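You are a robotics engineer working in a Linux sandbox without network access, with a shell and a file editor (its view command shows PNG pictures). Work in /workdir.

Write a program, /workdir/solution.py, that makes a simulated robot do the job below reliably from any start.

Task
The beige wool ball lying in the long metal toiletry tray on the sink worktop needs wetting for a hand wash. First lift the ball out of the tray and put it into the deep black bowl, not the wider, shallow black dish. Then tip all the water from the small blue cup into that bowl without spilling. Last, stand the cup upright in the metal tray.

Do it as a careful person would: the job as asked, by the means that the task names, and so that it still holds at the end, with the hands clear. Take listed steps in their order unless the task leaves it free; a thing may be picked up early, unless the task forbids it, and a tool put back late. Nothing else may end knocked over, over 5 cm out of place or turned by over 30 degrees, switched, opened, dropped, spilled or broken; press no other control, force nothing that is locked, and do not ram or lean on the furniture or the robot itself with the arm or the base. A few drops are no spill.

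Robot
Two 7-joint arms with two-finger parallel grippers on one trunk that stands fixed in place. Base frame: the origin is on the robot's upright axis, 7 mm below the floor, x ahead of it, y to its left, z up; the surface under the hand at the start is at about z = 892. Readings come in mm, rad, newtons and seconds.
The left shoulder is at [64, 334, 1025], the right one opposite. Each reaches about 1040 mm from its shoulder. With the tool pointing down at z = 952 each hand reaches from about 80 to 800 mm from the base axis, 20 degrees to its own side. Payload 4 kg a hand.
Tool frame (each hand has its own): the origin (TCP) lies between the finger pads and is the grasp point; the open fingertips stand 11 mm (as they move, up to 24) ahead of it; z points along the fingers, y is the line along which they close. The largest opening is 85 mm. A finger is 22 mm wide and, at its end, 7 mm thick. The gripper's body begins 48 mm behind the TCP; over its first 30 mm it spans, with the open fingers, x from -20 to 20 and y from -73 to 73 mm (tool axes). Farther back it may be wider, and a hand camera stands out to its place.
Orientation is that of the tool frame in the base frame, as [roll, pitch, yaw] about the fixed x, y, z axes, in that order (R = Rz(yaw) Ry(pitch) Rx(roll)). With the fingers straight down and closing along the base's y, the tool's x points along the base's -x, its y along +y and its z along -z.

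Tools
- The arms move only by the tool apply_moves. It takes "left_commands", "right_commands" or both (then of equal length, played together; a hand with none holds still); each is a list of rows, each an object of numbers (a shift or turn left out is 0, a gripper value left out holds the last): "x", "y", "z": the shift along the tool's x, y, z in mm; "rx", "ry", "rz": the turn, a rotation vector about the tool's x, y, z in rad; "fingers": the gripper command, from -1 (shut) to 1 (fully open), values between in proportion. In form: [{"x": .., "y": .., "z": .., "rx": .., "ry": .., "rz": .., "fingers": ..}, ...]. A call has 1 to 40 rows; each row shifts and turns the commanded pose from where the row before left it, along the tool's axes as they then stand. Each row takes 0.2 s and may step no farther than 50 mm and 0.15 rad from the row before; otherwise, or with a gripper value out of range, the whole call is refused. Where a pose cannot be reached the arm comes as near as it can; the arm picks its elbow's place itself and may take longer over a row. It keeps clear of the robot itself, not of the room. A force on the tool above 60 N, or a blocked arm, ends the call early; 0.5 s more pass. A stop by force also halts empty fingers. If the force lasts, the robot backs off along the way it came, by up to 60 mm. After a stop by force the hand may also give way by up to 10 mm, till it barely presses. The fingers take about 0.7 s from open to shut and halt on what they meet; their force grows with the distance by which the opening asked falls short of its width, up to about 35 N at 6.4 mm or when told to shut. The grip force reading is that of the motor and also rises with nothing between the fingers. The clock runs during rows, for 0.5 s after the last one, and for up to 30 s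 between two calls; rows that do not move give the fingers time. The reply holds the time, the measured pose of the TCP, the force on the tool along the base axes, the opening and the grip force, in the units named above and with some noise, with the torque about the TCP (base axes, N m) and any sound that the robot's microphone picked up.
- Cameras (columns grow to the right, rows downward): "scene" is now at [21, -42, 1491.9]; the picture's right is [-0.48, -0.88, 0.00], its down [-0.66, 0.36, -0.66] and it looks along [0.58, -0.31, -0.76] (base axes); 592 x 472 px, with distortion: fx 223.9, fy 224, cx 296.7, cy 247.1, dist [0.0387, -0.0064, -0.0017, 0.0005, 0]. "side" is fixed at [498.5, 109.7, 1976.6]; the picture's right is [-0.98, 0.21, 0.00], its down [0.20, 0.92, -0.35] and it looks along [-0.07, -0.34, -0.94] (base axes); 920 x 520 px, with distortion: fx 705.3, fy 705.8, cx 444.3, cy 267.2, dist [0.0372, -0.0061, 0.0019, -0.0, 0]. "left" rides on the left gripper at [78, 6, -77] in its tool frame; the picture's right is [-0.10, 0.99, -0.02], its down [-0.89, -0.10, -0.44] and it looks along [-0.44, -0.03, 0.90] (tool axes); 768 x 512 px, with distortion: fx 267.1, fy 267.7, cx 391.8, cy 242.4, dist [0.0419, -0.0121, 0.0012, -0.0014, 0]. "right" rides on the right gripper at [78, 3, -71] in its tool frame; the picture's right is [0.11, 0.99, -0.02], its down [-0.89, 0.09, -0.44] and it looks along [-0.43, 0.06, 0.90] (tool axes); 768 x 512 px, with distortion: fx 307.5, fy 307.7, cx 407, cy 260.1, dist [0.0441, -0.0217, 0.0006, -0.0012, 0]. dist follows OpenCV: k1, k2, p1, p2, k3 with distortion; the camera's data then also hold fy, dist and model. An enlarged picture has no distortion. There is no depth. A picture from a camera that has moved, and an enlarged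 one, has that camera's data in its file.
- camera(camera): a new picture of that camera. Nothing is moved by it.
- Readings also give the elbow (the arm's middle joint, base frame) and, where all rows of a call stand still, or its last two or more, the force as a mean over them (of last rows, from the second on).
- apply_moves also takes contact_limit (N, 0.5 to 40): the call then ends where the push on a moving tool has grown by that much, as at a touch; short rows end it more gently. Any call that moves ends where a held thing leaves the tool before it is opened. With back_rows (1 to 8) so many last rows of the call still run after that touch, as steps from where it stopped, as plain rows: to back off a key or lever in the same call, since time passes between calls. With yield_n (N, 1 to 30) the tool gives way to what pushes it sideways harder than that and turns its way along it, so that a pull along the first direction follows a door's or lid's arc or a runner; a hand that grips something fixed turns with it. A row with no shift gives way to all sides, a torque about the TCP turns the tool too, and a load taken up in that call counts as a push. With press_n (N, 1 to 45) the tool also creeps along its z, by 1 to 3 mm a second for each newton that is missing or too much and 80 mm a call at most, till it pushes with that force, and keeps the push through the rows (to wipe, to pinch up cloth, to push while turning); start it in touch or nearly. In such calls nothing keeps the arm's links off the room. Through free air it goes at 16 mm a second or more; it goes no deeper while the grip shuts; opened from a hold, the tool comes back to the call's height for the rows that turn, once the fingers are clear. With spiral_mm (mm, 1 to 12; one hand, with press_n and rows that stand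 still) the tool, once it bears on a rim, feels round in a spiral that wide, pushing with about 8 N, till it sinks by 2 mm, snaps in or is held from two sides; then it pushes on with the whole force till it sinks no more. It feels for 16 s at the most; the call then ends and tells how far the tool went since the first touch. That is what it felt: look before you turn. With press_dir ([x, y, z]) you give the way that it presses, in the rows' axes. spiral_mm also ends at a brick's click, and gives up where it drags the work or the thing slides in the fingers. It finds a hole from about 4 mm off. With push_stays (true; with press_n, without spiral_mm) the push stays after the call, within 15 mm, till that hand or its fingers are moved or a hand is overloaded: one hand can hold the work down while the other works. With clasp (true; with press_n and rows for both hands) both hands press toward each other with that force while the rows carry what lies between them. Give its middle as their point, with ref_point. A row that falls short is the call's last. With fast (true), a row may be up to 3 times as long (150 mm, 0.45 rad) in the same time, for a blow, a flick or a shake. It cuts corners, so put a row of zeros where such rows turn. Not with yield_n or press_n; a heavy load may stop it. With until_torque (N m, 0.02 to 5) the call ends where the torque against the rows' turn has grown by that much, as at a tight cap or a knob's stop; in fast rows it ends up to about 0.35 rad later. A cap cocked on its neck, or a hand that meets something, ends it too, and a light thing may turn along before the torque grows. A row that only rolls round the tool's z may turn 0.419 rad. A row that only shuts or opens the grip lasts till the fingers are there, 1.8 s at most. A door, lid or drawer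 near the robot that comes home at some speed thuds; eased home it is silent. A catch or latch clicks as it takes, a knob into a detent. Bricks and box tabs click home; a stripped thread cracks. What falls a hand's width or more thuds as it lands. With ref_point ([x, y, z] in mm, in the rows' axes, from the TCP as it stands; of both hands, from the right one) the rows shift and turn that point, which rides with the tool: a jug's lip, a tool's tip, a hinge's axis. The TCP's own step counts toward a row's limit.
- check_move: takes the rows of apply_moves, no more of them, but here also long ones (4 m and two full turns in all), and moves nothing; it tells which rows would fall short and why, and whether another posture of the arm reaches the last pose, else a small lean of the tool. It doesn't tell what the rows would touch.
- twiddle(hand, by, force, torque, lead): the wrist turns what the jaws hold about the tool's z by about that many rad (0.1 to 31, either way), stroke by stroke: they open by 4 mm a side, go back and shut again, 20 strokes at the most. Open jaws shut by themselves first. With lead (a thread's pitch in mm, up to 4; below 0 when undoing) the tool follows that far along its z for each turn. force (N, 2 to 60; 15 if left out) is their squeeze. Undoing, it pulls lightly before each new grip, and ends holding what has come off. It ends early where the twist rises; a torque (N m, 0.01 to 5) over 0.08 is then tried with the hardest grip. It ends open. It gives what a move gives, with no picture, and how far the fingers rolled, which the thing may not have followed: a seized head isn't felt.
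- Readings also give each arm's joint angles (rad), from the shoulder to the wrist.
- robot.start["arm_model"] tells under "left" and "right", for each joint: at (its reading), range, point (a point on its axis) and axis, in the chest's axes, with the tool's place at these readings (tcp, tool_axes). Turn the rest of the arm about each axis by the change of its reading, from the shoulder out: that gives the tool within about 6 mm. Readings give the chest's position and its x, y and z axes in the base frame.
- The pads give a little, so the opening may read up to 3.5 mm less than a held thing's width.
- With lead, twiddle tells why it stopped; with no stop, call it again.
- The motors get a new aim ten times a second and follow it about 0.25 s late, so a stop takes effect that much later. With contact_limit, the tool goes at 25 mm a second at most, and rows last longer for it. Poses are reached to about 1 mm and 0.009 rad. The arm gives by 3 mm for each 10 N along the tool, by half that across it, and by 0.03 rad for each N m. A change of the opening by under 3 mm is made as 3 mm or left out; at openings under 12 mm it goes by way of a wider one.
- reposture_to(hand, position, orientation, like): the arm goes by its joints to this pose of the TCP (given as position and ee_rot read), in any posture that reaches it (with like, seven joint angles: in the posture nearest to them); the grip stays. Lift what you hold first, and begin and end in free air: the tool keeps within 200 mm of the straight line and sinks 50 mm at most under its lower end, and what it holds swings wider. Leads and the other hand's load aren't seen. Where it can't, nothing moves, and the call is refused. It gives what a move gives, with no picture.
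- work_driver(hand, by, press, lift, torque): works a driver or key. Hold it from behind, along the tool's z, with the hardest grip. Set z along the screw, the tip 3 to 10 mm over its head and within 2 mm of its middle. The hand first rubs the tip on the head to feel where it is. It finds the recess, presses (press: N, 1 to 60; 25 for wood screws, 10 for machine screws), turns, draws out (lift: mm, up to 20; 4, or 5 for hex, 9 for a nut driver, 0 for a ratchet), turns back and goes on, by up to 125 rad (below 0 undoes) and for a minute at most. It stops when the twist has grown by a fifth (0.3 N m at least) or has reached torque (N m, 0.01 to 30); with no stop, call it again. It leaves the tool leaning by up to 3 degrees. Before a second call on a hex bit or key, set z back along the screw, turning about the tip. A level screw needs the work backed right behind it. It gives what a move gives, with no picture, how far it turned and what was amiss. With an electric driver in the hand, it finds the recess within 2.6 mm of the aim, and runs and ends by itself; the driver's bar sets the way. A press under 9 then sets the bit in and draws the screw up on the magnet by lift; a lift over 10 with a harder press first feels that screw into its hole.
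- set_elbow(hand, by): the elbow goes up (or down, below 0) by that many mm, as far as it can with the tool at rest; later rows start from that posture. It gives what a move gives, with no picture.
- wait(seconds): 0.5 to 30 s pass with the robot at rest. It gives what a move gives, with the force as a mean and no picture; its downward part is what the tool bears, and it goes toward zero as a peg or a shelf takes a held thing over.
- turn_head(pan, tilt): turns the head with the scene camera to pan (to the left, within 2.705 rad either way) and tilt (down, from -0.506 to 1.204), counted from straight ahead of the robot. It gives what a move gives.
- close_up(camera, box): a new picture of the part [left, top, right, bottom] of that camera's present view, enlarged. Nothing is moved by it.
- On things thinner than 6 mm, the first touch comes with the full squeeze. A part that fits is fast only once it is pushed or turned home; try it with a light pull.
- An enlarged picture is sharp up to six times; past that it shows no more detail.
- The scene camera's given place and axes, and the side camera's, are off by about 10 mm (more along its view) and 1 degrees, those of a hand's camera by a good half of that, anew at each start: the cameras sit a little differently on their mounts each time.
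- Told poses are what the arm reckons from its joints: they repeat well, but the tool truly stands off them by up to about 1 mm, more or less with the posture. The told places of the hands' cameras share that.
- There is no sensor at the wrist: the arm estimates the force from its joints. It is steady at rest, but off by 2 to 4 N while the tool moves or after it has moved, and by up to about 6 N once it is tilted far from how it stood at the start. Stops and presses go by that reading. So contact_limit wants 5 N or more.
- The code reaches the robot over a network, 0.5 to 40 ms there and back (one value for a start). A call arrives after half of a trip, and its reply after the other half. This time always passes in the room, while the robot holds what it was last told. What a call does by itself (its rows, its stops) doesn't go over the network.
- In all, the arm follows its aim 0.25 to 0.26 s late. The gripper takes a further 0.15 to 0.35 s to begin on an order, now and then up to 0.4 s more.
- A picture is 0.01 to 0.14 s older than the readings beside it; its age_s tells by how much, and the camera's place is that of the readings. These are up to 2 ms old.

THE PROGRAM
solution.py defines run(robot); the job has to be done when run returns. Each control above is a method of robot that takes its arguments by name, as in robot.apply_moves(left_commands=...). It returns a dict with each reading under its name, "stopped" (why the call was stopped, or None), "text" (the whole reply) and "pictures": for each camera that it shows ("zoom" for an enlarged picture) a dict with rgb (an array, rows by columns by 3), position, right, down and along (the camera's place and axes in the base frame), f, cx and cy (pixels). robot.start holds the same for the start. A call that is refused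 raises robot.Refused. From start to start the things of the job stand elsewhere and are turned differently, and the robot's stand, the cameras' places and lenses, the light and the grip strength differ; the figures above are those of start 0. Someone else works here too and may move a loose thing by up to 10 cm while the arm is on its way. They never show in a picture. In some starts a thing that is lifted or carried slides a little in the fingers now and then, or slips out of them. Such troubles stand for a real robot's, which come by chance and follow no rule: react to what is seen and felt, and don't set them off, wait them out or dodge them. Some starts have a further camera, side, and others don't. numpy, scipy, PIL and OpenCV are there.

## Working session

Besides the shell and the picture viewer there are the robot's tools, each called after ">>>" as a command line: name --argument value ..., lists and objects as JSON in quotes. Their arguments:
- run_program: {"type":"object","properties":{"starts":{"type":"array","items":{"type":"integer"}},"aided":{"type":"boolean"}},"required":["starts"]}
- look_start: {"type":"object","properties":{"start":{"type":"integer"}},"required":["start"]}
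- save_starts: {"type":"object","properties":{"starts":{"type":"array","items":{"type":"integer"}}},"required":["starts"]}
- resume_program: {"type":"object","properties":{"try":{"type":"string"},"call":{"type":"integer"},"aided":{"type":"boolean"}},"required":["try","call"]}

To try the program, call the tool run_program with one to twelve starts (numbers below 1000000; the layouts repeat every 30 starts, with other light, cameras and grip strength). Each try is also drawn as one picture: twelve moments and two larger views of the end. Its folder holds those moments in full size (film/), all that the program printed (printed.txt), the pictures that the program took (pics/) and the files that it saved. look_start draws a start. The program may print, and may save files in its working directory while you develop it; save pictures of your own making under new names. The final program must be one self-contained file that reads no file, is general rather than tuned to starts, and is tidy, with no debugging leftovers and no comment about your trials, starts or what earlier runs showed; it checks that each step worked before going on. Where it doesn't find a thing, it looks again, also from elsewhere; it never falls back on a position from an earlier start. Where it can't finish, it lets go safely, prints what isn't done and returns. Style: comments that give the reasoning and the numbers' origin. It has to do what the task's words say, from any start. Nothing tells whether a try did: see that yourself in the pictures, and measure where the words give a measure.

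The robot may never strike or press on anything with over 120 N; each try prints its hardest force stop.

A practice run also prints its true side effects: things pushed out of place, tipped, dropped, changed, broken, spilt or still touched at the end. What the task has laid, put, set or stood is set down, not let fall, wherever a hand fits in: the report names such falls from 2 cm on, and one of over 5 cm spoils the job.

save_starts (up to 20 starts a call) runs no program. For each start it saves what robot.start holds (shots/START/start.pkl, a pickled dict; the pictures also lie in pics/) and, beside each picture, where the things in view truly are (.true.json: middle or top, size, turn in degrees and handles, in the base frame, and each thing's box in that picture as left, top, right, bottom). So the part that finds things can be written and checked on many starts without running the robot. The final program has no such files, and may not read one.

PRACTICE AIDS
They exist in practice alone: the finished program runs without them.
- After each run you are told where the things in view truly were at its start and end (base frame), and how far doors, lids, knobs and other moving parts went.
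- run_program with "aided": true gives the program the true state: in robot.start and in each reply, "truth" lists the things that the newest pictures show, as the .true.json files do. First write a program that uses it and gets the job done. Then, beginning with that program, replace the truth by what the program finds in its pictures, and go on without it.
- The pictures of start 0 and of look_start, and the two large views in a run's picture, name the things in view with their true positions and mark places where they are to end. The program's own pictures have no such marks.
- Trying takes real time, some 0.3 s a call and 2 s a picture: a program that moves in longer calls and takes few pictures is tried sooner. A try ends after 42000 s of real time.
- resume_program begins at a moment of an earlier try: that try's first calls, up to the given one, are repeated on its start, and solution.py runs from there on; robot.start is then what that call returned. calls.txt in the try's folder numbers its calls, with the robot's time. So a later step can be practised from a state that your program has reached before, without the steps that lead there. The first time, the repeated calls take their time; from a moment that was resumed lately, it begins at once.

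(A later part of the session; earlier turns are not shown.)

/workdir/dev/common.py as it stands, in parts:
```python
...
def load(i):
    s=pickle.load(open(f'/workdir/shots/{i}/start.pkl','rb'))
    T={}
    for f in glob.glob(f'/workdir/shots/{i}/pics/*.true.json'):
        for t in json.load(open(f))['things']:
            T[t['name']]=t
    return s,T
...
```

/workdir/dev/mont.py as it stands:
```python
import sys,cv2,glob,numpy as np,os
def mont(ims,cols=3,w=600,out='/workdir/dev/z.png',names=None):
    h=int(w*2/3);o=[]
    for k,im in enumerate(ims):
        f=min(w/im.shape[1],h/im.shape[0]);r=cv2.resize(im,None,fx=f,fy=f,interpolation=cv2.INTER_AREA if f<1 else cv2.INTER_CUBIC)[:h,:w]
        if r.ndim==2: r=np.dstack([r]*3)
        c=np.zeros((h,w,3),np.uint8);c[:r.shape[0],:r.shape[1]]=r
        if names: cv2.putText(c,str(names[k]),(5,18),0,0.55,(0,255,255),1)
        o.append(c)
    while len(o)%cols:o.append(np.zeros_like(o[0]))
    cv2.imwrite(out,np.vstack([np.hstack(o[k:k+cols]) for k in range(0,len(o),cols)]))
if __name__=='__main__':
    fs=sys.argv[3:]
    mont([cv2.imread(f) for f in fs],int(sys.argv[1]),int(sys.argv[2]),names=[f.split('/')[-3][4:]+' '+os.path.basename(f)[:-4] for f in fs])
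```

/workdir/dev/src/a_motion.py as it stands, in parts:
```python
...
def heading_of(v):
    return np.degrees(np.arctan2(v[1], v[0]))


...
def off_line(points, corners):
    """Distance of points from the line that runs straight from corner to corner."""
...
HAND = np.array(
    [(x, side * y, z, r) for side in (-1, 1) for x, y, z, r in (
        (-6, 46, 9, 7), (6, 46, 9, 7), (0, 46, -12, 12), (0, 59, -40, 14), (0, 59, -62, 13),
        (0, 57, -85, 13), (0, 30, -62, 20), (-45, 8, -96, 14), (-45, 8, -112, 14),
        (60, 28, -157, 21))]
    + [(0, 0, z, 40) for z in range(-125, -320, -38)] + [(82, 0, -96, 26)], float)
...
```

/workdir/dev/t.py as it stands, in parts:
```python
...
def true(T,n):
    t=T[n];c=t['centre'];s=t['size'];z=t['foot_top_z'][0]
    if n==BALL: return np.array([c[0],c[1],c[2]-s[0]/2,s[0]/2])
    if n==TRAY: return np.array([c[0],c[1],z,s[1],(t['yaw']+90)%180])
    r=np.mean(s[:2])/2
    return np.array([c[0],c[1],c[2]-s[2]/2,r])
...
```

>>> run_program --starts '[30,4,5,7,9,11,14,16,17,32]' --aided true

```text
start 30: the program ran to its end; ended at 119 s after 64 calls; force stops 0; side effects: none; picture: runs/027_start30/film.png
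truly, at the start (base frame, mm): wool dryer ball middle [801.0, -220.0, 928.0], turned -75.0 degrees; black bowl middle [416.0, -239.0, 933.0], turned 94.0 degrees; detergent cup middle [262.0, -272.0, 907.0], turned 138.0 degrees; silver tray middle [796.0, -310.0, 900.0], turned 178.0 degrees; hair dryer cord middle [325.0, -371.0, 916.0]; hair dryer stand middle [649.0, -382.0, 1166.0], turned 177.0 degrees
truly, at the end (base frame, mm): wool dryer ball middle [395.0, -252.0, 930.0], turned -173.0 degrees; black bowl middle [418.0, -239.0, 933.0], turned 94.0 degrees; detergent cup middle [798.0, -241.0, 910.0], turned 176.0 degrees; silver tray middle [796.0, -310.0, 900.0], turned 178.0 degrees; faucet spout middle [782.0, 125.0, 990.0], turned to 0.0 degrees (shut -40.0, open 40.0); hair dryer middle [662.0, -373.0, 1460.0], turned 160.0 degrees; hair dryer stand middle [649.0, -382.0, 1166.0], turned 177.0 degrees; cold tap middle [837.0, 68.0, 932.0], turned to 0.0 degrees (shut 0.0, open 120.0); hair oil bottle middle [787.0, -338.0, 970.0], turned -112.0 degrees; hand cream tube middle [798.0, -397.0, 986.0], turned -127.0 degrees; hot tap middle [842.0, 187.0, 932.0], turned to 0.0 degrees (shut 0.0, open 120.0)
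truly, parts that move: faucet spout turns from -40 (shut) to 40 (open) degrees: 0 at the start, 0 to 0 on the way, 0 at the end; cold tap turns from 0 (shut) to 120 (open) degrees: 0 at the start, 0 to 0 on the way, 0 at the end; hot tap turns from 0 (shut) to 120 (open) degrees: 0 at the start, 0 to 0 on the way, 0 at the end; hair drawer slides from 0 (shut) to 360 (open) mm: 0 at the start, 0 to 0 on the way, 0 at the end
The job is done.

start 4: the program ran to its end; ended at 138 s after 77 calls; force stops 0; side effects: none; picture: runs/027_start4/film.png
truly, at the start (base frame, mm): wool dryer ball middle [775.0, -270.0, 920.0], turned 62.0 degrees; black bowl middle [452.0, -274.0, 925.0], turned 82.0 degrees; detergent cup middle [298.0, -203.0, 899.0], turned 6.0 degrees; silver tray middle [779.0, -338.0, 892.0], turned 177.0 degrees; hair dryer cord middle [312.0, -396.0, 908.0]; hair dryer switch middle [608.0, -409.0, 1450.0], slid to 0.0 (shut 0.0, open 23.0); hair dryer stand middle [632.0, -410.0, 1156.0], turned 177.0 degrees; hair dryer middle [645.0, -401.0, 1446.0], turned 159.0 degrees
truly, at the end (base frame, mm): wool dryer ball middle [463.0, -297.0, 922.0], turned -5.0 degrees; black bowl middle [452.0, -274.0, 925.0], turned 82.0 degrees; detergent cup middle [782.0, -270.0, 903.0], turned 45.0 degrees; silver tray middle [779.0, -338.0, 892.0], turned 177.0 degrees; faucet spout middle [769.0, 90.0, 981.0], turned to 0.0 degrees (shut -40.0, open 40.0); cold tap middle [823.0, 34.0, 924.0], turned to 0.0 degrees (shut 0.0, open 120.0); hair dryer middle [645.0, -401.0, 1446.0], turned 159.0 degrees; hair dryer stand middle [632.0, -410.0, 1156.0], turned 177.0 degrees; hair dryer switch middle [608.0, -409.0, 1450.0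], slid to 0.0 (shut 0.0, open 23.0); hair oil bottle middle [770.0, -366.0, 958.0], turned -113.0 degrees; hot tap middle [829.0, 151.0, 924.0], turned to 0.0 degrees (shut 0.0, open 120.0)
truly, parts that move: hair dryer switch slides from 0 (shut) to 23 (open) mm: 0 at the start, 0 to 0 on the way, 0 at the end; faucet spout turns from -40 (shut) to 40 (open) degrees: 0 at the start, 0 to 0 on the way, 0 at the end; cold tap turns from 0 (shut) to 120 (open) degrees: 0 at the start, 0 to 0 on the way, 0 at the end; hot tap turns from 0 (shut) to 120 (open) degrees: 0 at the start, 0 to 0 on the way, 0 at the end; hair drawer slides from 0 (shut) to 356 (open) mm: 0 at the start, 0 to 0 on the way, 0 at the end
Trouble: a move was stopped: stopped in row 6 (right hand): the held thing left the tool; the commanded pose is now the measured one
The job is done.

start 5: the program ran to its end; ended at 118 s after 64 calls; force stops 0; side effects: none; picture: runs/027_start5/film.png
truly, at the start (base frame, mm): wool dryer ball middle [804.0, -212.0, 940.0], turned 136.0 degrees; black bowl middle [509.0, -253.0, 945.0], turned 180.0 degrees; detergent cup middle [343.0, -229.0, 918.0], turned 140.0 degrees; silver tray middle [815.0, -288.0, 911.0], turned 180.0 degrees; hair dryer cord middle [341.0, -370.0, 927.0]; hair dryer switch middle [644.0, -367.0, 1483.0], slid to 0.0 (shut 0.0, open 23.0); hair dryer stand middle [670.0, -367.0, 1181.0], turned 180.0 degrees
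truly, at the end (base frame, mm): wool dryer ball middle [493.0, -270.0, 941.0], turned 76.0 degrees; black bowl middle [509.0, -253.0, 945.0], turned 180.0 degrees; detergent cup middle [816.0, -217.0, 922.0], turned 176.0 degrees; silver tray middle [815.0, -288.0, 911.0], turned 180.0 degrees; faucet spout middle [782.0, 152.0, 1003.0], turned to 0.0 degrees (shut -40.0, open 40.0); hair dryer stand middle [670.0, -367.0, 1181.0], turned 180.0 degrees; hair dryer middle [682.0, -357.0, 1479.0], turned 162.0 degrees; hair oil bottle middle [807.0, -317.0, 983.0], turned -110.0 degrees; cold tap middle [841.0, 97.0, 944.0], turned to 0.0 degrees (shut 0.0, open 120.0); hair dryer switch middle [644.0, -367.0, 1483.0], slid to 0.0 (shut 0.0, open 23.0); hand cream tube middle [821.0, -375.0, 991.0], turned -125.0 degrees
truly, parts that move: hair dryer switch slides from 0 (shut) to 23 (open) mm: 0 at the start, 0 to 0 on the way, 0 at the end; faucet spout turns from -40 (shut) to 40 (open) degrees: 0 at the start, 0 to 0 on the way, 0 at the end; cold tap turns from 0 (shut) to 120 (open) degrees: 0 at the start, 0 to 0 on the way, 0 at the end; hot tap turns from 0 (shut) to 120 (open) degrees: 0 at the start, 0 to 0 on the way, 0 at the end; hair drawer slides from 0 (shut) to 365 (open) mm: 0 at the start, 0 to 0 on the way, 0 at the end
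The job is done.

start 7: the program ran to its end; ended at 127 s after 64 calls; force stops 0; side effects: none; picture: runs/027_start7/film.png
truly, at the start (base frame, mm): wool dryer ball middle [818.0, -127.0, 895.0], turned 109.0 degrees; black bowl middle [533.0, -210.0, 899.0], turned -174.0 degrees; detergent cup middle [321.0, -216.0, 873.0], turned 18.0 degrees; silver tray middle [832.0, -219.0, 867.0], turned -174.0 degrees; hair dryer cord middle [382.0, -338.0, 882.0]; faucet spout middle [757.0, 204.0, 955.0], turned to 0.0 degrees (shut -40.0, open 40.0); hair dryer switch middle [673.0, -307.0, 1418.0], slid to 0.0 (shut 0.0, open 23.0); hair dryer middle [709.0, -294.0, 1414.0], turned 168.0 degrees
truly, at the end (base frame, mm): wool dryer ball middle [527.0, -243.0, 896.0], turned 45.0 degrees; black bowl middle [533.0, -211.0, 899.0], turned -174.0 degrees; detergent cup middle [824.0, -149.0, 877.0], turned 86.0 degrees; silver tray middle [832.0, -219.0, 867.0], turned -174.0 degrees; hair dryer middle [709.0, -294.0, 1414.0], turned 168.0 degrees; hair dryer switch middle [673.0, -307.0, 1418.0], slid to 0.0 (shut 0.0, open 23.0); hair dryer stand middle [698.0, -305.0, 1127.0], turned -174.0 degrees; hair oil bottle middle [828.0, -248.0, 930.0], turned -104.0 degrees; faucet spout middle [757.0, 204.0, 955.0], turned to 0.0 degrees (shut -40.0, open 40.0); hand cream tube middle [847.0, -302.0, 951.0], turned -119.0 degrees; cold tap middle [818.0, 157.0, 898.0], turned to 0.0 degrees (shut 0.0, open 120.0)
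truly, parts that move: faucet spout turns from -40 (shut) to 40 (open) degrees: 0 at the start, 0 to 0 on the way, 0 at the end; hair dryer switch slides from 0 (shut) to 23 (open) mm: 0 at the start, 0 to 0 on the way, 0 at the end; cold tap turns from 0 (shut) to 120 (open) degrees: 0 at the start, 0 to 0 on the way, 0 at the end; hot tap turns from 0 (shut) to 120 (open) degrees: 0 at the start, 0 to 0 on the way, 0 at the end; hair drawer slides from 0 (shut) to 352 (open) mm: 0 at the start, 0 to 0 on the way, 0 at the end; washing machine power button slides from 0 (shut) to 4 (open) mm: -0 at the start, -0 to -0 on the way, -0 at the end
The job is done.

start 9: the program ran to its end; ended at 116 s after 64 calls; force stops 0; side effects: none; picture: runs/027_start9/film.png
truly, at the start (base frame, mm): wool dryer ball middle [885.0, -240.0, 1033.0], turned -24.0 degrees; black bowl middle [555.0, -244.0, 1038.0], turned 173.0 degrees; detergent cup middle [378.0, -170.0, 1009.0], turned 104.0 degrees; silver tray middle [887.0, -321.0, 1002.0], turned 173.0 degrees; hair dryer cord middle [356.0, -352.0, 1019.0]; hair dryer stand middle [717.0, -390.0, 1300.0], turned 173.0 degrees; hair drawer middle [469.0, -290.0, 850.0], slid to 0.0 (shut 0.0, open 404.0); hair oil bottle middle [875.0, -352.0, 1074.0], turned -117.0 degrees; hand cream tube middle [882.0, -418.0, 1096.0], turned -132.0 degrees
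truly, at the end (base frame, mm): wool dryer ball middle [574.0, -273.0, 1035.0], turned -53.0 degrees; black bowl middle [555.0, -244.0, 1038.0], turned 173.0 degrees; detergent cup middle [897.0, -245.0, 1013.0], turned 119.0 degrees; silver tray middle [887.0, -321.0, 1002.0], turned 173.0 degrees; hair dryer stand middle [717.0, -390.0, 1300.0], turned 173.0 degrees; hair dryer cord middle [328.0, -298.0, 994.0]; faucet spout middle [908.0, 167.0, 1103.0], turned to 0.0 degrees (shut -40.0, open 40.0); hair oil bottle middle [875.0, -352.0, 1074.0], turned -117.0 degrees; hair drawer middle [469.0, -290.0, 850.0], slid to 0.0 (shut 0.0, open 404.0); cold tap middle [965.0, 99.0, 1037.0], turned to 0.0 degrees (shut 0.0, open 120.0)
truly, parts that move: hair drawer slides from 0 (shut) to 404 (open) mm: 0 at the start, 0 to 0 on the way, 0 at the end; faucet spout turns from -40 (shut) to 40 (open) degrees: 0 at the start, 0 to 0 on the way, 0 at the end; cold tap turns from 0 (shut) to 120 (open) degrees: 0 at the start, 0 to 0 on the way, 0 at the end
The job is done.

start 11: the program ran to its end; ended at 123 s after 64 calls; force stops 0; side effects: none; picture: runs/027_start11/film.png
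truly, at the start (base frame, mm): wool dryer ball middle [805.0, -277.0, 915.0], turned 109.0 degrees; black bowl middle [512.0, -293.0, 919.0], turned 176.0 degrees; detergent cup middle [282.0, -190.0, 894.0], turned 150.0 degrees; silver tray middle [806.0, -348.0, 887.0], turned 176.0 degrees; hair dryer cord middle [341.0, -394.0, 903.0]; hair dryer switch middle [635.0, -413.0, 1442.0], slid to 0.0 (shut 0.0, open 23.0); hair dryer stand middle [660.0, -415.0, 1149.0], turned 176.0 degrees; hair dryer middle [672.0, -406.0, 1438.0], turned 158.0 degrees
truly, at the end (base frame, mm): wool dryer ball middle [500.0, -323.0, 916.0], turned 31.0 degrees; black bowl middle [512.0, -293.0, 919.0], turned 176.0 degrees; detergent cup middle [811.0, -280.0, 897.0], turned -166.0 degrees; silver tray middle [806.0, -348.0, 887.0], turned 176.0 degrees; faucet spout middle [805.0, 81.0, 976.0], turned to 0.0 degrees (shut -40.0, open 40.0); hair dryer middle [672.0, -406.0, 1438.0], turned 158.0 degrees; cold tap middle [858.0, 24.0, 919.0], turned to 0.0 degrees (shut 0.0, open 120.0); hair dryer switch middle [635.0, -413.0, 1442.0], slid to 0.0 (shut 0.0, open 23.0); hair dryer stand middle [660.0, -415.0, 1149.0], turned 176.0 degrees; hair oil bottle middle [796.0, -375.0, 955.0], turned -114.0 degrees; hot tap middle [866.0, 141.0, 919.0], turned to 0.0 degrees (shut 0.0, open 120.0)
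truly, parts that move: hair dryer switch slides from 0 (shut) to 23 (open) mm: 0 at the start, 0 to 0 on the way, 0 at the end; faucet spout turns from -40 (shut) to 40 (open) degrees: 0 at the start, 0 to 0 on the way, 0 at the end; cold tap turns from 0 (shut) to 120 (open) degrees: 0 at the start, 0 to 0 on the way, 0 at the end; hot tap turns from 0 (shut) to 120 (open) degrees: 0 at the start, 0 to 0 on the way, 0 at the end; hair drawer slides from 0 (shut) to 354 (open) mm: 0 at the start, 0 to 0 on the way, 0 at the end
The job is done.

start 14: the program ran to its end; ended at 124 s after 64 calls; force stops 0; side effects: none; picture: runs/027_start14/film.png
truly, at the start (base frame, mm): wool dryer ball middle [771.0, -218.0, 916.0], turned -47.0 degrees; black bowl middle [483.0, -275.0, 920.0], turned -178.0 degrees; detergent cup middle [268.0, -203.0, 894.0], turned -161.0 degrees; silver tray middle [786.0, -297.0, 888.0], turned -178.0 degrees; hair dryer cord middle [322.0, -398.0, 903.0]; hair dryer switch middle [621.0, -382.0, 1452.0], slid to 0.0 (shut 0.0, open 23.0); faucet spout middle [736.0, 136.0, 978.0], turned to 0.0 degrees (shut -40.0, open 40.0); hair dryer stand middle [646.0, -381.0, 1154.0], turned -178.0 degrees; hair dryer middle [658.0, -371.0, 1447.0], turned 165.0 degrees
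truly, at the end (base frame, mm): wool dryer ball middle [473.0, -301.0, 917.0], turned -117.0 degrees; black bowl middle [483.0, -275.0, 920.0], turned -178.0 degrees; detergent cup middle [784.0, -224.0, 898.0], turned -107.0 degrees; silver tray middle [787.0, -297.0, 888.0], turned -178.0 degrees; faucet spout middle [736.0, 136.0, 978.0], turned to 0.0 degrees (shut -40.0, open 40.0); hair dryer middle [658.0, -371.0, 1447.0], turned 165.0 degrees; cold tap middle [796.0, 84.0, 920.0], turned to 0.0 degrees (shut 0.0, open 120.0); hair dryer stand middle [646.0, -381.0, 1154.0], turned -178.0 degrees; hair oil bottle middle [780.0, -326.0, 951.0], turned -108.0 degrees; hair dryer switch middle [621.0, -382.0, 1452.0], slid to 0.0 (shut 0.0, open 23.0); hand cream tube middle [796.0, -383.0, 968.0], turned -123.0 degrees; hot tap middle [791.0, 203.0, 920.0], turned to 0.0 degrees (shut 0.0, open 120.0)
truly, parts that move: hair dryer switch slides from 0 (shut) to 23 (open) mm: 0 at the start, 0 to 0 on the way, 0 at the end; faucet spout turns from -40 (shut) to 40 (open) degrees: 0 at the start, 0 to 0 on the way, 0 at the end; cold tap turns from 0 (shut) to 120 (open) degrees: 0 at the start, 0 to 0 on the way, 0 at the end; hot tap turns from 0 (shut) to 120 (open) degrees: 0 at the start, 0 to 0 on the way, 0 at the end; hair drawer slides from 0 (shut) to 360 (open) mm: 0 at the start, 0 to 0 on the way, 0 at the end
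The job is done.

start 16: the program ran to its end; ended at 122 s after 64 calls; force stops 0; side effects: none; picture: runs/027_start16/film.png
truly, at the start (base frame, mm): wool dryer ball middle [917.0, -265.0, 1002.0], turned -175.0 degrees; black bowl middle [510.0, -279.0, 1007.0], turned 87.0 degrees; detergent cup middle [328.0, -271.0, 979.0], turned 170.0 degrees; silver tray middle [908.0, -365.0, 972.0], turned 177.0 degrees; hair dryer cord middle [395.0, -420.0, 989.0]; hair drawer middle [503.0, -356.0, 825.0], slid to 0.0 (shut 0.0, open 392.0); hair dryer stand middle [748.0, -442.0, 1262.0], turned 176.0 degrees
truly, at the end (base frame, mm): wool dryer ball middle [515.0, -303.0, 1003.0], turned 131.0 degrees; black bowl middle [510.0, -279.0, 1007.0], turned 87.0 degrees; detergent cup middle [911.0, -289.0, 983.0], turned -168.0 degrees; silver tray middle [908.0, -365.0, 972.0], turned 177.0 degrees; faucet spout middle [909.0, 106.0, 1070.0], turned to 0.0 degrees (shut -40.0, open 40.0); hair dryer stand middle [748.0, -442.0, 1262.0], turned 176.0 degrees; cold tap middle [967.0, 42.0, 1006.0], turned to 0.0 degrees (shut 0.0, open 120.0)
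truly, parts that move: hair drawer slides from 0 (shut) to 392 (open) mm: 0 at the start, 0 to 0 on the way, 0 at the end; faucet spout turns from -40 (shut) to 40 (open) degrees: 0 at the start, 0 to 0 on the way, 0 at the end; cold tap turns from 0 (shut) to 120 (open) degrees: 0 at the start, 0 to 0 on the way, 0 at the end; hot tap turns from 0 (shut) to 120 (open) degrees: 0 at the start, 0 to 0 on the way, 0 at the end
The job is done.

start 17: the program ran to its end; ended at 117 s after 64 calls; force stops 0; side effects: none; picture: runs/027_start17/film.png
truly, at the start (base frame, mm): wool dryer ball middle [794.0, -248.0, 928.0], turned 1.0 degrees; black bowl middle [496.0, -270.0, 933.0], turned 176.0 degrees; detergent cup middle [307.0, -267.0, 906.0], turned 87.0 degrees; silver tray middle [790.0, -330.0, 899.0], turned -179.0 degrees; hair dryer cord middle [320.0, -375.0, 915.0]; hair dryer switch middle [623.0, -393.0, 1471.0], slid to 0.0 (shut 0.0, open 23.0); hair dryer stand middle [649.0, -395.0, 1170.0], turned 176.0 degrees; hair dryer middle [662.0, -386.0, 1467.0], turned 159.0 degrees; washing machine power button middle [582.0, -740.0, 1032.0], slid to -0.0 (shut 0.0, open 4.0)
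truly, at the end (base frame, mm): wool dryer ball middle [494.0, -299.0, 929.0], turned -58.0 degrees; black bowl middle [496.0, -270.0, 933.0], turned 176.0 degrees; detergent cup middle [787.0, -261.0, 910.0], turned 143.0 degrees; silver tray middle [790.0, -330.0, 899.0], turned -179.0 degrees; faucet spout middle [796.0, 116.0, 991.0], turned to 0.0 degrees (shut -40.0, open 40.0); hair dryer stand middle [649.0, -395.0, 1170.0], turned 176.0 degrees; hair dryer middle [662.0, -386.0, 1467.0], turned 159.0 degrees; cold tap middle [851.0, 58.0, 932.0], turned to 0.0 degrees (shut 0.0, open 120.0); hair oil bottle middle [783.0, -360.0, 961.0], turned -109.0 degrees; hair dryer switch middle [623.0, -393.0, 1471.0], slid to 0.0 (shut 0.0, open 23.0)
truly, parts that move: hair dryer switch slides from 0 (shut) to 23 (open) mm: 0 at the start, 0 to 0 on the way, 0 at the end; washing machine power button slides from 0 (shut) to 4 (open) mm: -0 at the start, -0 to -0 on the way, -0 at the end; faucet spout turns from -40 (shut) to 40 (open) degrees: 0 at the start, 0 to 0 on the way, 0 at the end; cold tap turns from 0 (shut) to 120 (open) degrees: 0 at the start, 0 to 0 on the way, 0 at the end; hot tap turns from 0 (shut) to 120 (open) degrees: 0 at the start, 0 to 0 on the way, 0 at the end; hair drawer slides from 0 (shut) to 365 (open) mm: 0 at the start, 0 to 0 on the way, 0 at the end
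The job is done.

start 32: the program ran to its end; ended at 121 s after 64 calls; force stops 0; side effects: none; picture: runs/027_start32/film.png
truly, at the start (base frame, mm): wool dryer ball middle [905.0, -157.0, 990.0], turned -88.0 degrees; black bowl middle [594.0, -202.0, 995.0], turned -179.0 degrees; detergent cup middle [417.0, -111.0, 967.0], turned 97.0 degrees; silver tray middle [916.0, -234.0, 960.0], turned -179.0 degrees; hair dryer cord middle [418.0, -327.0, 977.0]; hair drawer middle [518.0, -256.0, 816.0], slid to 0.0 (shut 0.0, open 384.0); hair dryer stand middle [764.0, -320.0, 1244.0], turned -179.0 degrees
truly, at the end (base frame, mm): wool dryer ball middle [605.0, -228.0, 991.0], turned -131.0 degrees; black bowl middle [594.0, -202.0, 995.0], turned -179.0 degrees; detergent cup middle [913.0, -161.0, 971.0], turned 127.0 degrees; silver tray middle [916.0, -234.0, 960.0], turned -179.0 degrees; hair dryer stand middle [764.0, -320.0, 1244.0], turned -179.0 degrees; hair dryer cord middle [418.0, -327.0, 977.0]; hair oil bottle middle [909.0, -265.0, 1025.0], turned -109.0 degrees; hair drawer middle [518.0, -256.0, 816.0], slid to 0.0 (shut 0.0, open 384.0); faucet spout middle [876.0, 229.0, 1056.0], turned to 0.0 degrees (shut -40.0, open 40.0); hand cream tube middle [924.0, -326.0, 1044.0], turned -124.0 degrees
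truly, parts that move: hair drawer slides from 0 (shut) to 384 (open) mm: 0 at the start, 0 to 0 on the way, 0 at the end; faucet spout turns from -40 (shut) to 40 (open) degrees: 0 at the start, 0 to 0 on the way, 0 at the end; cold tap turns from 0 (shut) to 120 (open) degrees: 0 at the start, 0 to 0 on the way, 0 at the end
The job is done.
```

```bash
cd /workdir/dev && cat cordlog.py; python3 cordlog.py 027_start9; cat ../runs/027_start9/log.txt | cut -c1-220; ls ../runs/027_start9/film
```

```text
from common import *
import sys
for run in sys.argv[1:]:
    last=None
    for k,d in enumerate(pickle.load(open(f'/workdir/runs/{run}/pics.pkl','rb'))):
        c=d[2].get('hair dryer cord')
        if c and c!=last: print(run,k,d[0],c['centre'],c['corners'][1:])
        last=c
027_start9 0 survey.look_round [328.0, -298.0, 994.0] [[582.0, -371.0, 1533.0], [214.0, -259.0, 935.0], [223.0, -311.0, 394.0]]
  plan: #3 of 4/5 cost 1.0 head 39 tilt 0 room [118.] play 0.19 miss 0.0 travel 0.8
  plan: #0 of 4/5 cost 1.8 head -90 tilt 0 room [196.] play 0.15 miss 0.0 travel 0.7
  plan: #1 of 3/5 cost 0.8 head -21 tilt 0 room [169.] play 0.19 miss 0.0 travel 0.5
== get_ready True t 11.4 cpu 0.1 top None
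0 survey.look_round 13.5 w 85.2 0.0 F [ 0.6 -0.2  1.7] p [ 330. -140. 1230.]
1 survey.look_round 15.9 w 85.2 0.2 F [-1.2  1.   0.2] p [ 420. -120. 1210.]
2 survey.look_round 18.5 w 85.2 0.0 F [-0.8  1.3 -0.3] p [ 440. -150. 1221.]
3 survey.look_round 20.6 w 85.2 0.0 F [-0.8  0.   0.2] p [ 571.  -30. 1190.]
4 survey.look_round 22.6 w 85.2 0.0 F [0.7 0.9 0. ] p [ 540.   20. 1190.]
5 survey.look_round 25.0 w 85.2 0.1 F [-0.2  0.5  1.7] p [ 599.  -80. 1200.]
fingers [0.76 0.73] [0. 3. 3.]
cord [ 377 -294  135  -17   -9    0] 12.588364
== survey True t 25.0 cpu 7.8 top 991.9730928692145
   ball [ 887.6 -241.2  995.5   37.5] 0.76 [ 2.6 -1.2 -1.1] bowl [ 555.  -243.9  992.   101.3] 0.69 [0.  0.1 0.6] cup [ 378.9 -170.9  992.    37.6] 0.93 [ 0.9 -0.9 -0.3] tray [ 891.  -322.2  992.   307.1   83.8] 0.75 [ 4
  plan: #53 of 20/96 cost 0.5 head -30 tilt 55 room [ 82.  35.  51.  52. 254. 177. 142.] play 0.77 miss 0.0 travel 1.3
6 move_ball.pick_up.approach 36.3 w 85.2 0.1 F [-0.1  0.8  0.1] p [ 838. -214. 1143.]
  track ball stayed 1.00 [-2.4  0.9  0.   0. ] moved 1.00 [-2.4  0.9  0.   0. ] false 0.35 err [ 1.2 -0.6 -1.1]
  plan: #0 of 1/1 cost 0.3 head -30 tilt 55 room [ 81.  36.  53.  52. 266. 308. 143.] play 0.77 miss 0.0 travel 0.4
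7 move_ball.pick_up 38.0 w 85.2 0.1 F [ 0.6 -0.6  1.6] p [ 850. -220. 1079.]
  track ball stayed 1.00 [-0.6  0.1  0.   0. ] moved 1.00 [-0.6  0.1  0.   0. ] false 0.32 err [ 0.7 -0.5 -1.1]
  plan: #174 of 140/288 cost 1.5 head -60 tilt 36 room [ 13.  59. 107.  91. 246. 177.] play 0.34 miss 0.0 travel 1.8
8 move_ball.approach 51.6 w 58.3 3.1 F [-0.1 -0.8 -0.5] p [ 503. -156. 1152.]
  track bowl stayed 0.77 [ 0.2 -0.2  0.   0. ] moved 0.77 [ 0.2 -0.2  0.   0. ] false 0.23 err [-0.6  0.5  0.6]
  plan: #30 of 28/36 cost 1.3 head -60 tilt 36 room [ 13.  96. 350. 116. 245. 175.] play 0.34 miss 0.0 travel 0.7
9 move_ball 61.9 w 85.2 0.0 F [-1.2  0.   0.5] p [ 504. -156. 1152.]
  track bowl stayed 0.74 [0.2 0.  0.  0. ] moved 0.74 [0.2 0.  0.  0. ] false 0.15 err [-0.5  0.5  0.6]
  track ball stayed 1.00 [ 10.7 -13.5  -8.1   0. ] moved 1.00 [ 10.6 -13.3  -8.1   0. ] false 0.37 err [-0.7  0.6 -3. ]
== move_ball True t 61.9 cpu 1.8 top 992.2299394478938
  plan: #7 of 8/12 cost 0.3 head -40 tilt 55 room [ 50. 214. 427. 101. 119.  82.] play 0.33 miss 0.0 travel 1.5
10 pour.pick_up.approach 65.0 w 85.2 0.0 F [0.4 0.  0.4] p [ 350. -146. 1149.]
  track cup stayed 0.92 [-0.4 -0.4  0.   0. ] moved 0.92 [-0.6 -1.1  0.   0. ] false 0.14 err [ 0.5 -0.5 -0.1]
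  plan: #0 of 1/1 cost 0.1 head -40 tilt 55 room [ 85. 328. 562. 101. 119.  81.] play 0.33 miss 0.0 travel 0.6
11 pour.pick_up 66.8 w 85.2 0.1 F [-0.9  0.4  0.9] p [ 359. -155. 1060.]
  track cup stayed 0.91 [-0.5 -0.2  0.   0. ] moved 0.91 [-0.5 -0.2  0.   0. ] false 0.15 err [ 0.3 -0.5 -0.1]
12 pour.pick_up 72.0 w 73.7 20.3 F [0.2 2.3 0. ] p [ 376. -167. 1017.]
13 pour.pick_up.check_hold 73.8 w 73.7 20.6 F [-0.8  0.  -0.6] p [ 376. -168. 1041.]
  in hand [-1.4 -0.8  2.7] bare 0.16
  plan: #72 of 48/84 cost -0.1 head -15 tilt 55 room [ 10. 113. 355.  50. 138. 101.] play 0.39 miss 0.0 travel 7.1
14 pour.approach.check_hold 79.1 w 73.7 19.9 F [1.7 1.2 0. ] p [ 398. -201. 1141.]
  in hand [ 0.3 -0.1  0.7] bare 0.28
15 pour.approach 79.1 w 73.7 19.9 F [1.7 1.2 0. ] p [ 398. -201. 1141.]
  track bowl stayed 0.71 [ 1.1 -1.9  0.   0. ] moved 0.71 [ 1.1 -1.9  0.   0. ] false 0.25 err [-0.4  0.4  0.2]
  plan: #0 of 12/12 cost -0.3 head -15 tilt 46 room [ 10. 113. 355.  50. 164. 143.] play 0.39 miss 0.0 travel 5.9
   drop inside beside [-16.  33.  37.]
16 pour.check_hold 98.0 w 73.2 19.8 F [ 1.  -0.6  0.8] p [ 400. -202. 1139.]
  in hand [ 0.4 -0.2  4.9] bare 0.92
== pour True t 98.0 cpu 2.1 top 991.661929585176
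  plan: #3 of 8/13 cost 0.5 head -25 tilt 55 room [ 43.  30.  47.  45. 164. 141.] play 0.40 miss 0.0 travel 2.2
17 stand_cup.approach.check_hold 101.7 w 73.2 20.1 F [0.1 1.6 0.1] p [ 682. -145. 1144.]
  in hand [ 0.2  0.1 -1. ] bare 1.04
18 stand_cup.approach 101.7 w 73.2 20.1 F [0.1 1.6 0.1] p [ 682. -145. 1144.]
  track tray stayed 0.77 [-2.9  1.2 -0.3  0.   1.7] moved 0.77 [-2.9  1.2 -0.3  0.   1.7] false 0.38 err [ 2.2 -0.8  1.2]
  plan: #0 of 1/1 cost 0.2 head -25 tilt 55 room [ 47.  30.  47.  53. 249. 184.] play 0.86 miss 0.0 travel 1.1
19 stand_cup.check_hold 107.6 w 73.2 19.8 F [1.3 1.5 1.7] p [ 894. -243. 1018.]
  in hand [-0.7  0.4 -0.5] bare 1.02
20 stand_cup 112.4 w 85.2 0.1 F [-0.3  0.5  1.2] p [ 834. -215. 1128.]
  track cup stayed 0.73 [ 2.2 -3.9 -9.   0. ] moved 0.73 [ 2.2 -3.9 -9.   0. ] false 0.28 err [ 3.2 -4.  -4.9]
== stand_cup True t 112.4 cpu 0.8 top 991.661929585176
== step_back True t 115.7 cpu 0.0 top 991.661929585176
00_0s.png
01_11s.png
02_18s.png
03_33s.png
04_42s.png
05_54s.png
06_61s.png
07_72s.png
08_79s.png
09_98s.png
10_105s.png
11_116s.png
```

View /workdir/runs/027_start9/film.png

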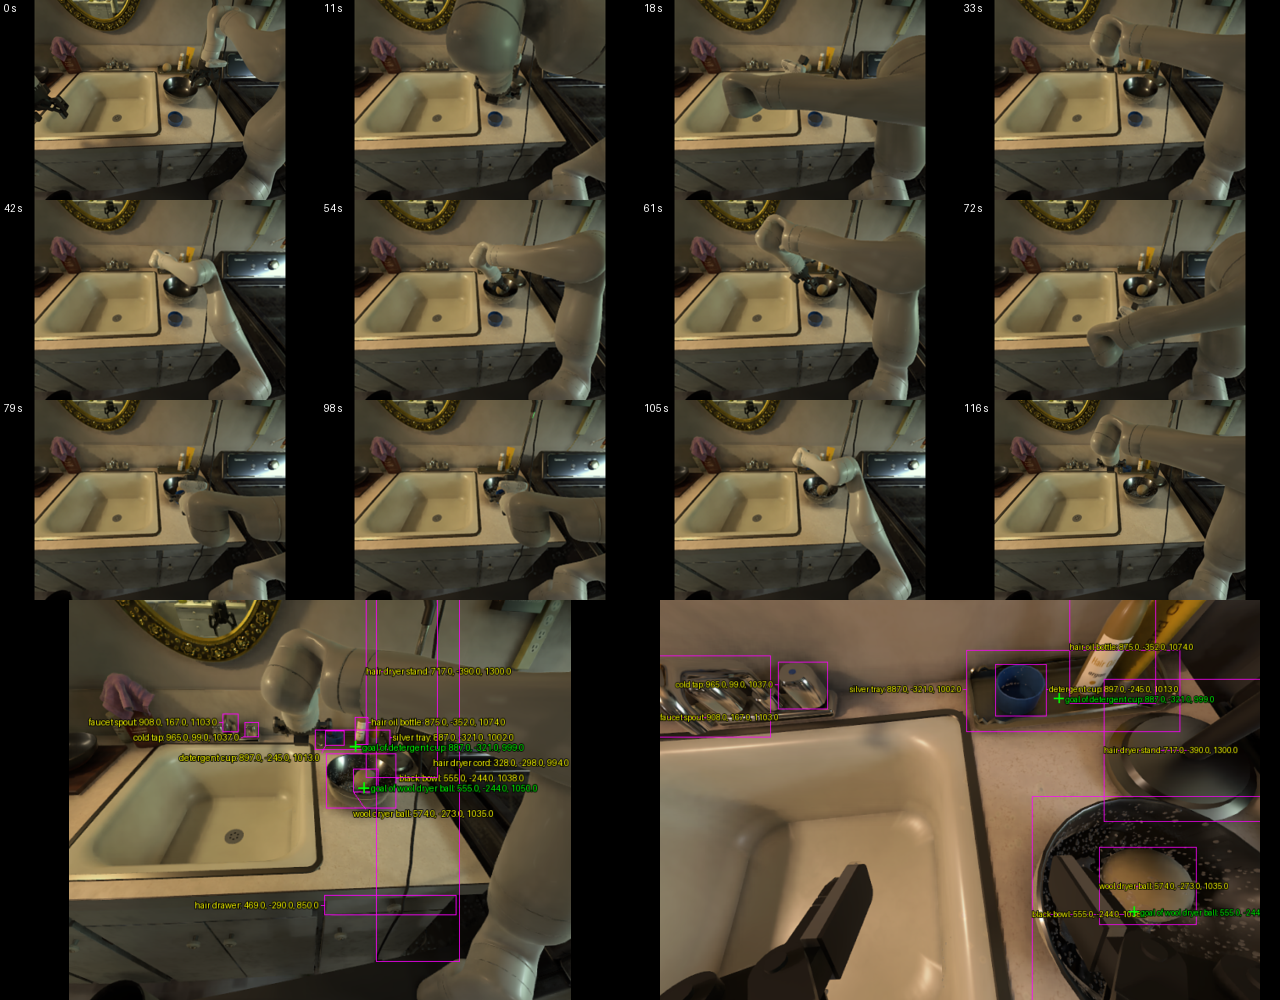

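```bash
cd /workdir/dev && cat common.py | head -40; head -8 ../runs/027_start9/calls.txt | cut -c1-300; ls ../shots | tr '\n' ' '; cat > c9.py <<'E'
from t import *
for s in sorted(map(int,os.listdir('/workdir/shots'))):
    S=pickle.load(open(f'/workdir/shots/{s}/start.pkl','rb'))
    T={}
    for f in glob.glob(f'/workdir/shots/{s}/pics/*.true.json'):
        j=json.load(open(f))
        for t in (j if isinstance(j,list) else j['things']): T[t['name']]=t
    c=T.get('hair dryer cord')
    if not c: print(s,None);continue
    P=np.array(c['corners']);p=np.array(S['right_position']);R=Rotation.from_euler('xyz',S['right_ee_rot']).as_matrix()
    H=p+HAND[:,:3]@R.T
    d=off_line(H,P)-HAND[:,3]
    print(s,p.round(),'camhead %.0f'%heading_of(R[:,0]),'d %.0f'%d.min(),HAND[d.argmin()],P[1:].round().tolist())
E
python3 c9.py; python3 mont.py 2 800 ../shots/9/pics/000_*.png
```

```text
import pickle, json, glob, os, numpy as np, cv2
def load(i):
    s=pickle.load(open(f'/workdir/shots/{i}/start.pkl','rb'))
    T={}
    for f in glob.glob(f'/workdir/shots/{i}/pics/*.true.json'):
        for t in json.load(open(f))['things']:
            T[t['name']]=t
    return s,T
def pics(run):
    out=[]
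    for tag,p,T,pose,w in pickle.load(open(f'/workdir/runs/{run}/pics.pkl','rb')):
        if p['rgb'].ndim<3: p['rgb']=cv2.imdecode(p['rgb'],1)
        out.append((tag,p,T,pose,w))
    return out
RUNS=[f'014_start{i}' for i in (5,6,8,9,10,11,12,13,15,16,18,19)]
def proj(p,P):
    R=np.array([p['right'],p['down'],p['along']]);K=np.array([[p['f'],0,p['cx']],[0,p.get('fy',p['f']),p['cy']],[0,0,1]])
    return cv2.projectPoints((np.reshape(P,(-1,3))-p['position'])@R.T,np.zeros(3),np.zeros(3),K,np.array(p.get('dist',[0]*5),float))[0][:,0]
def show(rgb,g=0.7): return np.ascontiguousarray(((rgb[...,::-1]/255.)**g*255).astype(np.uint8))
def crop(im,c,w): return cv2.getRectSubPix(im,(int(w),int(w*2/3)),tuple(map(float,c)))
BALL,BOWL,CUP,TRAY='wool dryer ball','black bowl','detergent cup','silver tray'
SHOTS=sorted(int(d) for d in os.listdir('/workdir/shots'))
def cordline(T):
    c=np.array(T['hair dryer cord']['corners']);top=T[BOWL]['foot_top_z'][0]
    return c[np.argmin(np.abs(c[:,2]-top+45))],c[np.argmax(c[:,2])]
RUNS+=[f'020_start{i}' for i in (38,68,98,128,36,66,96,126,156)]

def cordcurve(T):
    a,b=cordline(T);z=T[BOWL]['foot_top_z'][0]+np.arange(0,501,100)[:,None]
    return a+(z-a[2])*(b-a)/(b-a)[2]+np.array([[-30,-5,11,17,14,2]]).T*(1,0,0)
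1 2.5 s apply_moves
2 5.6 s apply_moves
3 7.9 s apply_moves
4 11.4 s reposture_to
5 12.2 s set_elbow
6 13.5 s apply_moves
7 13.5 s camera
8 15.9 s apply_moves
0 1 10 102 106 108 11 12 126 128 13 14 15 156 158 16 17 18 19 2 3 30 31 32 33 34 35 36 37 38 39 4 40 42 43 45 46 48 49 5 6 62 63 66 68 69 7 72 76 78 8 9 92 93 96 98 99 0 [ 315. -335. 1224.] camhead 180 d nan [ -6. -46.   9.   7.] [[599.0, -455.0, 1382.0], [203.0, -333.0, 846.0], [203.0, -343.0, 395.0]]
1 [ 359. -408. 1203.] camhead -180 d nan [ -6. -46.   9.   7.] [[609.0, -465.0, 1357.0], [217.0, -340.0, 825.0], [217.0, -350.0, 378.0]]
2 [ 373. -336. 1129.] camhead -180 d nan [ -6. -46.   9.   7.] [[715.0, -400.0, 1474.0], [286.0, -294.0, 902.0], [287.0, -305.0, 421.0]]
3 [ 374. -336. 1129.] camhead 180 d nan [ -6. -46.   9.   7.] [[713.0, -426.0, 1472.0], [278.0, -354.0, 900.0], [280.0, -364.0, 420.0]]
4 [ 301. -347. 1215.] camhead 180 d nan [ -6. -46.   9.   7.] [[582.0, -481.0, 1369.0], [192.0, -357.0, 839.0], [192.0, -367.0, 393.0]]
5 [ 300. -348. 1236.] camhead -180 d nan [ -6. -46.   9.   7.] [[622.0, -443.0, 1399.0], [216.0, -337.0, 856.0], [216.0, -347.0, 399.0]]
6 [ 374. -336. 1129.] camhead 180 d nan [ -6. -46.   9.   7.] [[761.0, -348.0, 1509.0], [314.0, -281.0, 924.0], [316.0, -292.0, 432.0]]
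7 [ 300. -227. 1219.] camhead 180 d nan [ -6. -46.   9.   7.] [[659.0, -382.0, 1338.0], [259.0, -318.0, 814.0], [261.0, -328.0, 374.0]]
8 [ 374. -336. 1129.] camhead -180 d nan [ -6. -46.   9.   7.] [[707.0, -327.0, 1507.0], [260.0, -264.0, 923.0], [262.0, -274.0, 431.0]]
9 [ 499. -335. 1129.] camhead 180 d nan [ -6. -46.   9.   7.] [[655.0, -467.0, 1542.0], [222.0, -299.0, 941.0], [222.0, -310.0, 435.0]]
10 [ 355. -411. 1210.] camhead -180 d nan [ -6. -46.   9.   7.] [[561.0, -453.0, 1323.0], [184.0, -330.0, 809.0], [184.0, -340.0, 377.0]]
11 [ 337. -314. 1210.] camhead 180 d nan [ -6. -46.   9.   7.] [[608.0, -484.0, 1361.0], [222.0, -353.0, 834.0], [222.0, -363.0, 390.0]]
12 [ 499. -336. 1129.] camhead -180 d nan [ -6. -46.   9.   7.] [[644.0, -460.0, 1473.0], [211.0, -354.0, 896.0], [212.0, -365.0, 411.0]]
13 [ 330. -320. 1220.] camhead -180 d nan [ -6. -46.   9.   7.] [[622.0, -358.0, 1379.0], [212.0, -286.0, 841.0], [214.0, -295.0, 388.0]]
14 [ 341. -307. 1213.] camhead -180 d nan [ -6. -46.   9.   7.] [[602.0, -458.0, 1369.0], [197.0, -370.0, 833.0], [199.0, -380.0, 382.0]]
15 [ 355. -412. 1188.] camhead -180 d nan [ -6. -46.   9.   7.] [[609.0, -441.0, 1335.0], [224.0, -322.0, 813.0], [224.0, -332.0, 374.0]]
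16 [ 374. -335. 1130.] camhead 180 d nan [ -6. -46.   9.   7.] [[691.0, -519.0, 1496.0], [264.0, -375.0, 912.0], [264.0, -385.0, 422.0]]
17 [ 338. -425. 1225.] camhead 180 d nan [ -6. -46.   9.   7.] [[596.0, -467.0, 1388.0], [198.0, -334.0, 844.0], [198.0, -344.0, 387.0]]
18 [ 374. -335. 1130.] camhead -180 d nan [ -6. -46.   9.   7.] [[699.0, -489.0, 1529.0], [255.0, -362.0, 931.0], [256.0, -372.0, 428.0]]
19 [ 345. -420. 1226.] camhead 180 d nan [ -6. -46.   9.   7.] [[613.0, -407.0, 1344.0], [217.0, -323.0, 821.0], [218.0, -333.0, 381.0]]
30 [ 273. -370. 1224.] camhead 180 d nan [ -6. -46.   9.   7.] [[599.0, -455.0, 1382.0], [203.0, -333.0, 846.0], [203.0, -343.0, 395.0]]
31 [ 290. -357. 1248.] camhead 180 d nan [ -6. -46.   9.   7.] [[609.0, -465.0, 1357.0], [217.0, -340.0, 825.0], [217.0, -350.0, 378.0]]
32 [ 374. -336. 1129.] camhead -180 d nan [ -6. -46.   9.   7.] [[715.0, -400.0, 1474.0], [286.0, -294.0, 902.0], [287.0, -305.0, 421.0]]
33 [ 373. -336. 1130.] camhead -180 d nan [ -6. -46.   9.   7.] [[713.0, -426.0, 1472.0], [278.0, -354.0, 900.0], [280.0, -364.0, 420.0]]
34 [ 344. -420. 1216.] camhead 180 d nan [ -6. -46.   9.   7.] [[582.0, -481.0, 1369.0], [191.0, -357.0, 839.0], [192.0, -367.0, 393.0]]
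35 [ 332. -318. 1237.] camhead -180 d nan [ -6. -46.   9.   7.] [[622.0, -443.0, 1399.0], [216.0, -337.0, 856.0], [216.0, -347.0, 399.0]]
36 [ 374. -335. 1130.] camhead -180 d nan [ -6. -46.   9.   7.] [[761.0, -348.0, 1509.0], [314.0, -281.0, 924.0], [316.0, -292.0, 432.0]]
37 [ 295. -233. 1232.] camhead -180 d nan [ -6. -46.   9.   7.] [[659.0, -382.0, 1338.0], [259.0, -318.0, 814.0], [261.0, -328.0, 374.0]]
38 [ 374. -336. 1129.] camhead -180 d nan [ -6. -46.   9.   7.] [[707.0, -327.0, 1507.0], [260.0, -264.0, 923.0], [262.0, -274.0, 431.0]]
39 [ 374. -335. 1129.] camhead 180 d nan [ -6. -46.   9.   7.] [[653.0, -469.0, 1547.0], [219.0, -313.0, 439.0], [222.0, -318.0, 968.0]]
40 [ 357. -409. 1182.] camhead 180 d nan [ -6. -46.   9.   7.] [[561.0, -453.0, 1323.0], [184.0, -330.0, 809.0], [184.0, -340.0, 377.0]]
42 [ 373. -336. 1129.] camhead 180 d nan [ -6. -46.   9.   7.] [[644.0, -460.0, 1473.0], [211.0, -354.0, 896.0], [212.0, -365.0, 411.0]]
43 [ 357. -290. 1220.] camhead 180 d nan [ -6. -46.   9.   7.] [[622.0, -358.0, 1379.0], [212.0, -286.0, 841.0], [214.0, -295.0, 388.0]]
45 [ 321. -329. 1247.] camhead 180 d nan [ -6. -46.   9.   7.] [[609.0, -441.0, 1335.0], [224.0, -322.0, 813.0], [224.0, -332.0, 374.0]]
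46 [ 373. -336. 1129.] camhead 180 d nan [ -6. -46.   9.   7.] [[691.0, -519.0, 1496.0], [264.0, -375.0, 912.0], [264.0, -385.0, 422.0]]
48 [ 373. -335. 1129.] camhead 180 d nan [ -6. -46.   9.   7.] [[699.0, -489.0, 1529.0], [255.0, -362.0, 931.0], [256.0, -372.0, 428.0]]
49 [ 329. -322. 1220.] camhead 180 d nan [ -6. -46.   9.   7.] [[613.0, -408.0, 1344.0], [217.0, -323.0, 821.0], [218.0, -333.0, 381.0]]
62 [ 373. -336. 1129.] camhead 180 d nan [ -6. -46.   9.   7.] [[715.0, -400.0, 1474.0], [286.0, -294.0, 902.0], [287.0, -305.0, 421.0]]
63 [ 498. -336. 1130.] camhead -180 d nan [ -6. -46.   9.   7.] [[712.0, -426.0, 1472.0], [279.0, -361.0, 899.0], [281.0, -368.0, 419.0]]
66 [ 373. -334. 1130.] camhead -180 d nan [ -6. -46.   9.   7.] [[761.0, -348.0, 1509.0], [314.0, -281.0, 924.0], [316.0, -292.0, 432.0]]
68 [ 374. -335. 1130.] camhead -180 d nan [ -6. -46.   9.   7.] [[707.0, -327.0, 1507.0], [260.0, -264.0, 923.0], [262.0, -274.0, 431.0]]
69 [ 374. -335. 1130.] camhead 180 d nan [ -6. -46.   9.   7.] [[648.0, -462.0, 1542.0], [227.0, -268.0, 951.0], [220.0, -286.0, 446.0]]
72 [ 499. -335. 1129.] camhead 180 d nan [ -6. -46.   9.   7.] [[644.0, -460.0, 1473.0], [211.0, -354.0, 896.0], [212.0, -365.0, 411.0]]
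76 [ 374. -335. 1130.] camhead -180 d nan [ -6. -46.   9.   7.] [[691.0, -519.0, 1496.0], [264.0, -375.0, 912.0], [264.0, -385.0, 422.0]]
78 [ 373. -335. 1129.] camhead 180 d nan [ -6. -46.   9.   7.] [[699.0, -489.0, 1529.0], [255.0, -362.0, 931.0], [256.0, -372.0, 428.0]]
92 [ 374. -336. 1129.] camhead 180 d nan [ -6. -46.   9.   7.] [[715.0, -400.0, 1474.0], [286.0, -294.0, 902.0], [287.0, -305.0, 421.0]]
93 [ 374. -335. 1129.] camhead -180 d nan [ -6. -46.   9.   7.] [[713.0, -426.0, 1472.0], [278.0, -354.0, 900.0], [280.0, -364.0, 420.0]]
96 [ 374. -336. 1129.] camhead 180 d nan [ -6. -46.   9.   7.] [[761.0, -348.0, 1509.0], [314.0, -281.0, 924.0], [316.0, -292.0, 432.0]]
98 [ 373. -335. 1129.] camhead -180 d nan [ -6. -46.   9.   7.] [[707.0, -327.0, 1507.0], [260.0, -264.0, 923.0], [262.0, -274.0, 431.0]]
99 [ 374. -335. 1129.] camhead -180 d nan [ -6. -46.   9.   7.] [[654.0, -467.0, 1542.0], [218.0, -326.0, 432.0], [218.0, -334.0, 961.0]]
102 [ 499. -335. 1129.] camhead -180 d nan [ -6. -46.   9.   7.] [[644.0, -460.0, 1473.0], [211.0, -354.0, 896.0], [212.0, -365.0, 411.0]]
106 [ 374. -335. 1129.] camhead -180 d nan [ -6. -46.   9.   7.] [[691.0, -519.0, 1496.0], [264.0, -375.0, 912.0], [264.0, -385.0, 422.0]]
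108 [ 374. -335. 1129.] camhead 180 d nan [ -6. -46.   9.   7.] [[699.0, -489.0, 1529.0], [255.0, -362.0, 931.0], [256.0, -372.0, 428.0]]
126 [ 373. -336. 1130.] camhead 180 d nan [ -6. -46.   9.   7.] [[761.0, -348.0, 1509.0], [314.0, -281.0, 924.0], [316.0, -292.0, 432.0]]
128 [ 374. -335. 1129.] camhead 180 d nan [ -6. -46.   9.   7.] [[707.0, -327.0, 1507.0], [260.0, -264.0, 923.0], [262.0, -274.0, 431.0]]
156 [ 374. -336. 1129.] camhead -180 d nan [ -6. -46.   9.   7.] [[761.0, -348.0, 1509.0], [314.0, -281.0, 924.0], [316.0, -292.0, 432.0]]
158 [ 499. -335. 1129.] camhead -180 d nan [ -6. -46.   9.   7.] [[706.0, -327.0, 1507.0], [262.0, -272.0, 928.0], [258.0, -277.0, 444.0]]<string>:94: RuntimeWarning: invalid value encountered in divide
```

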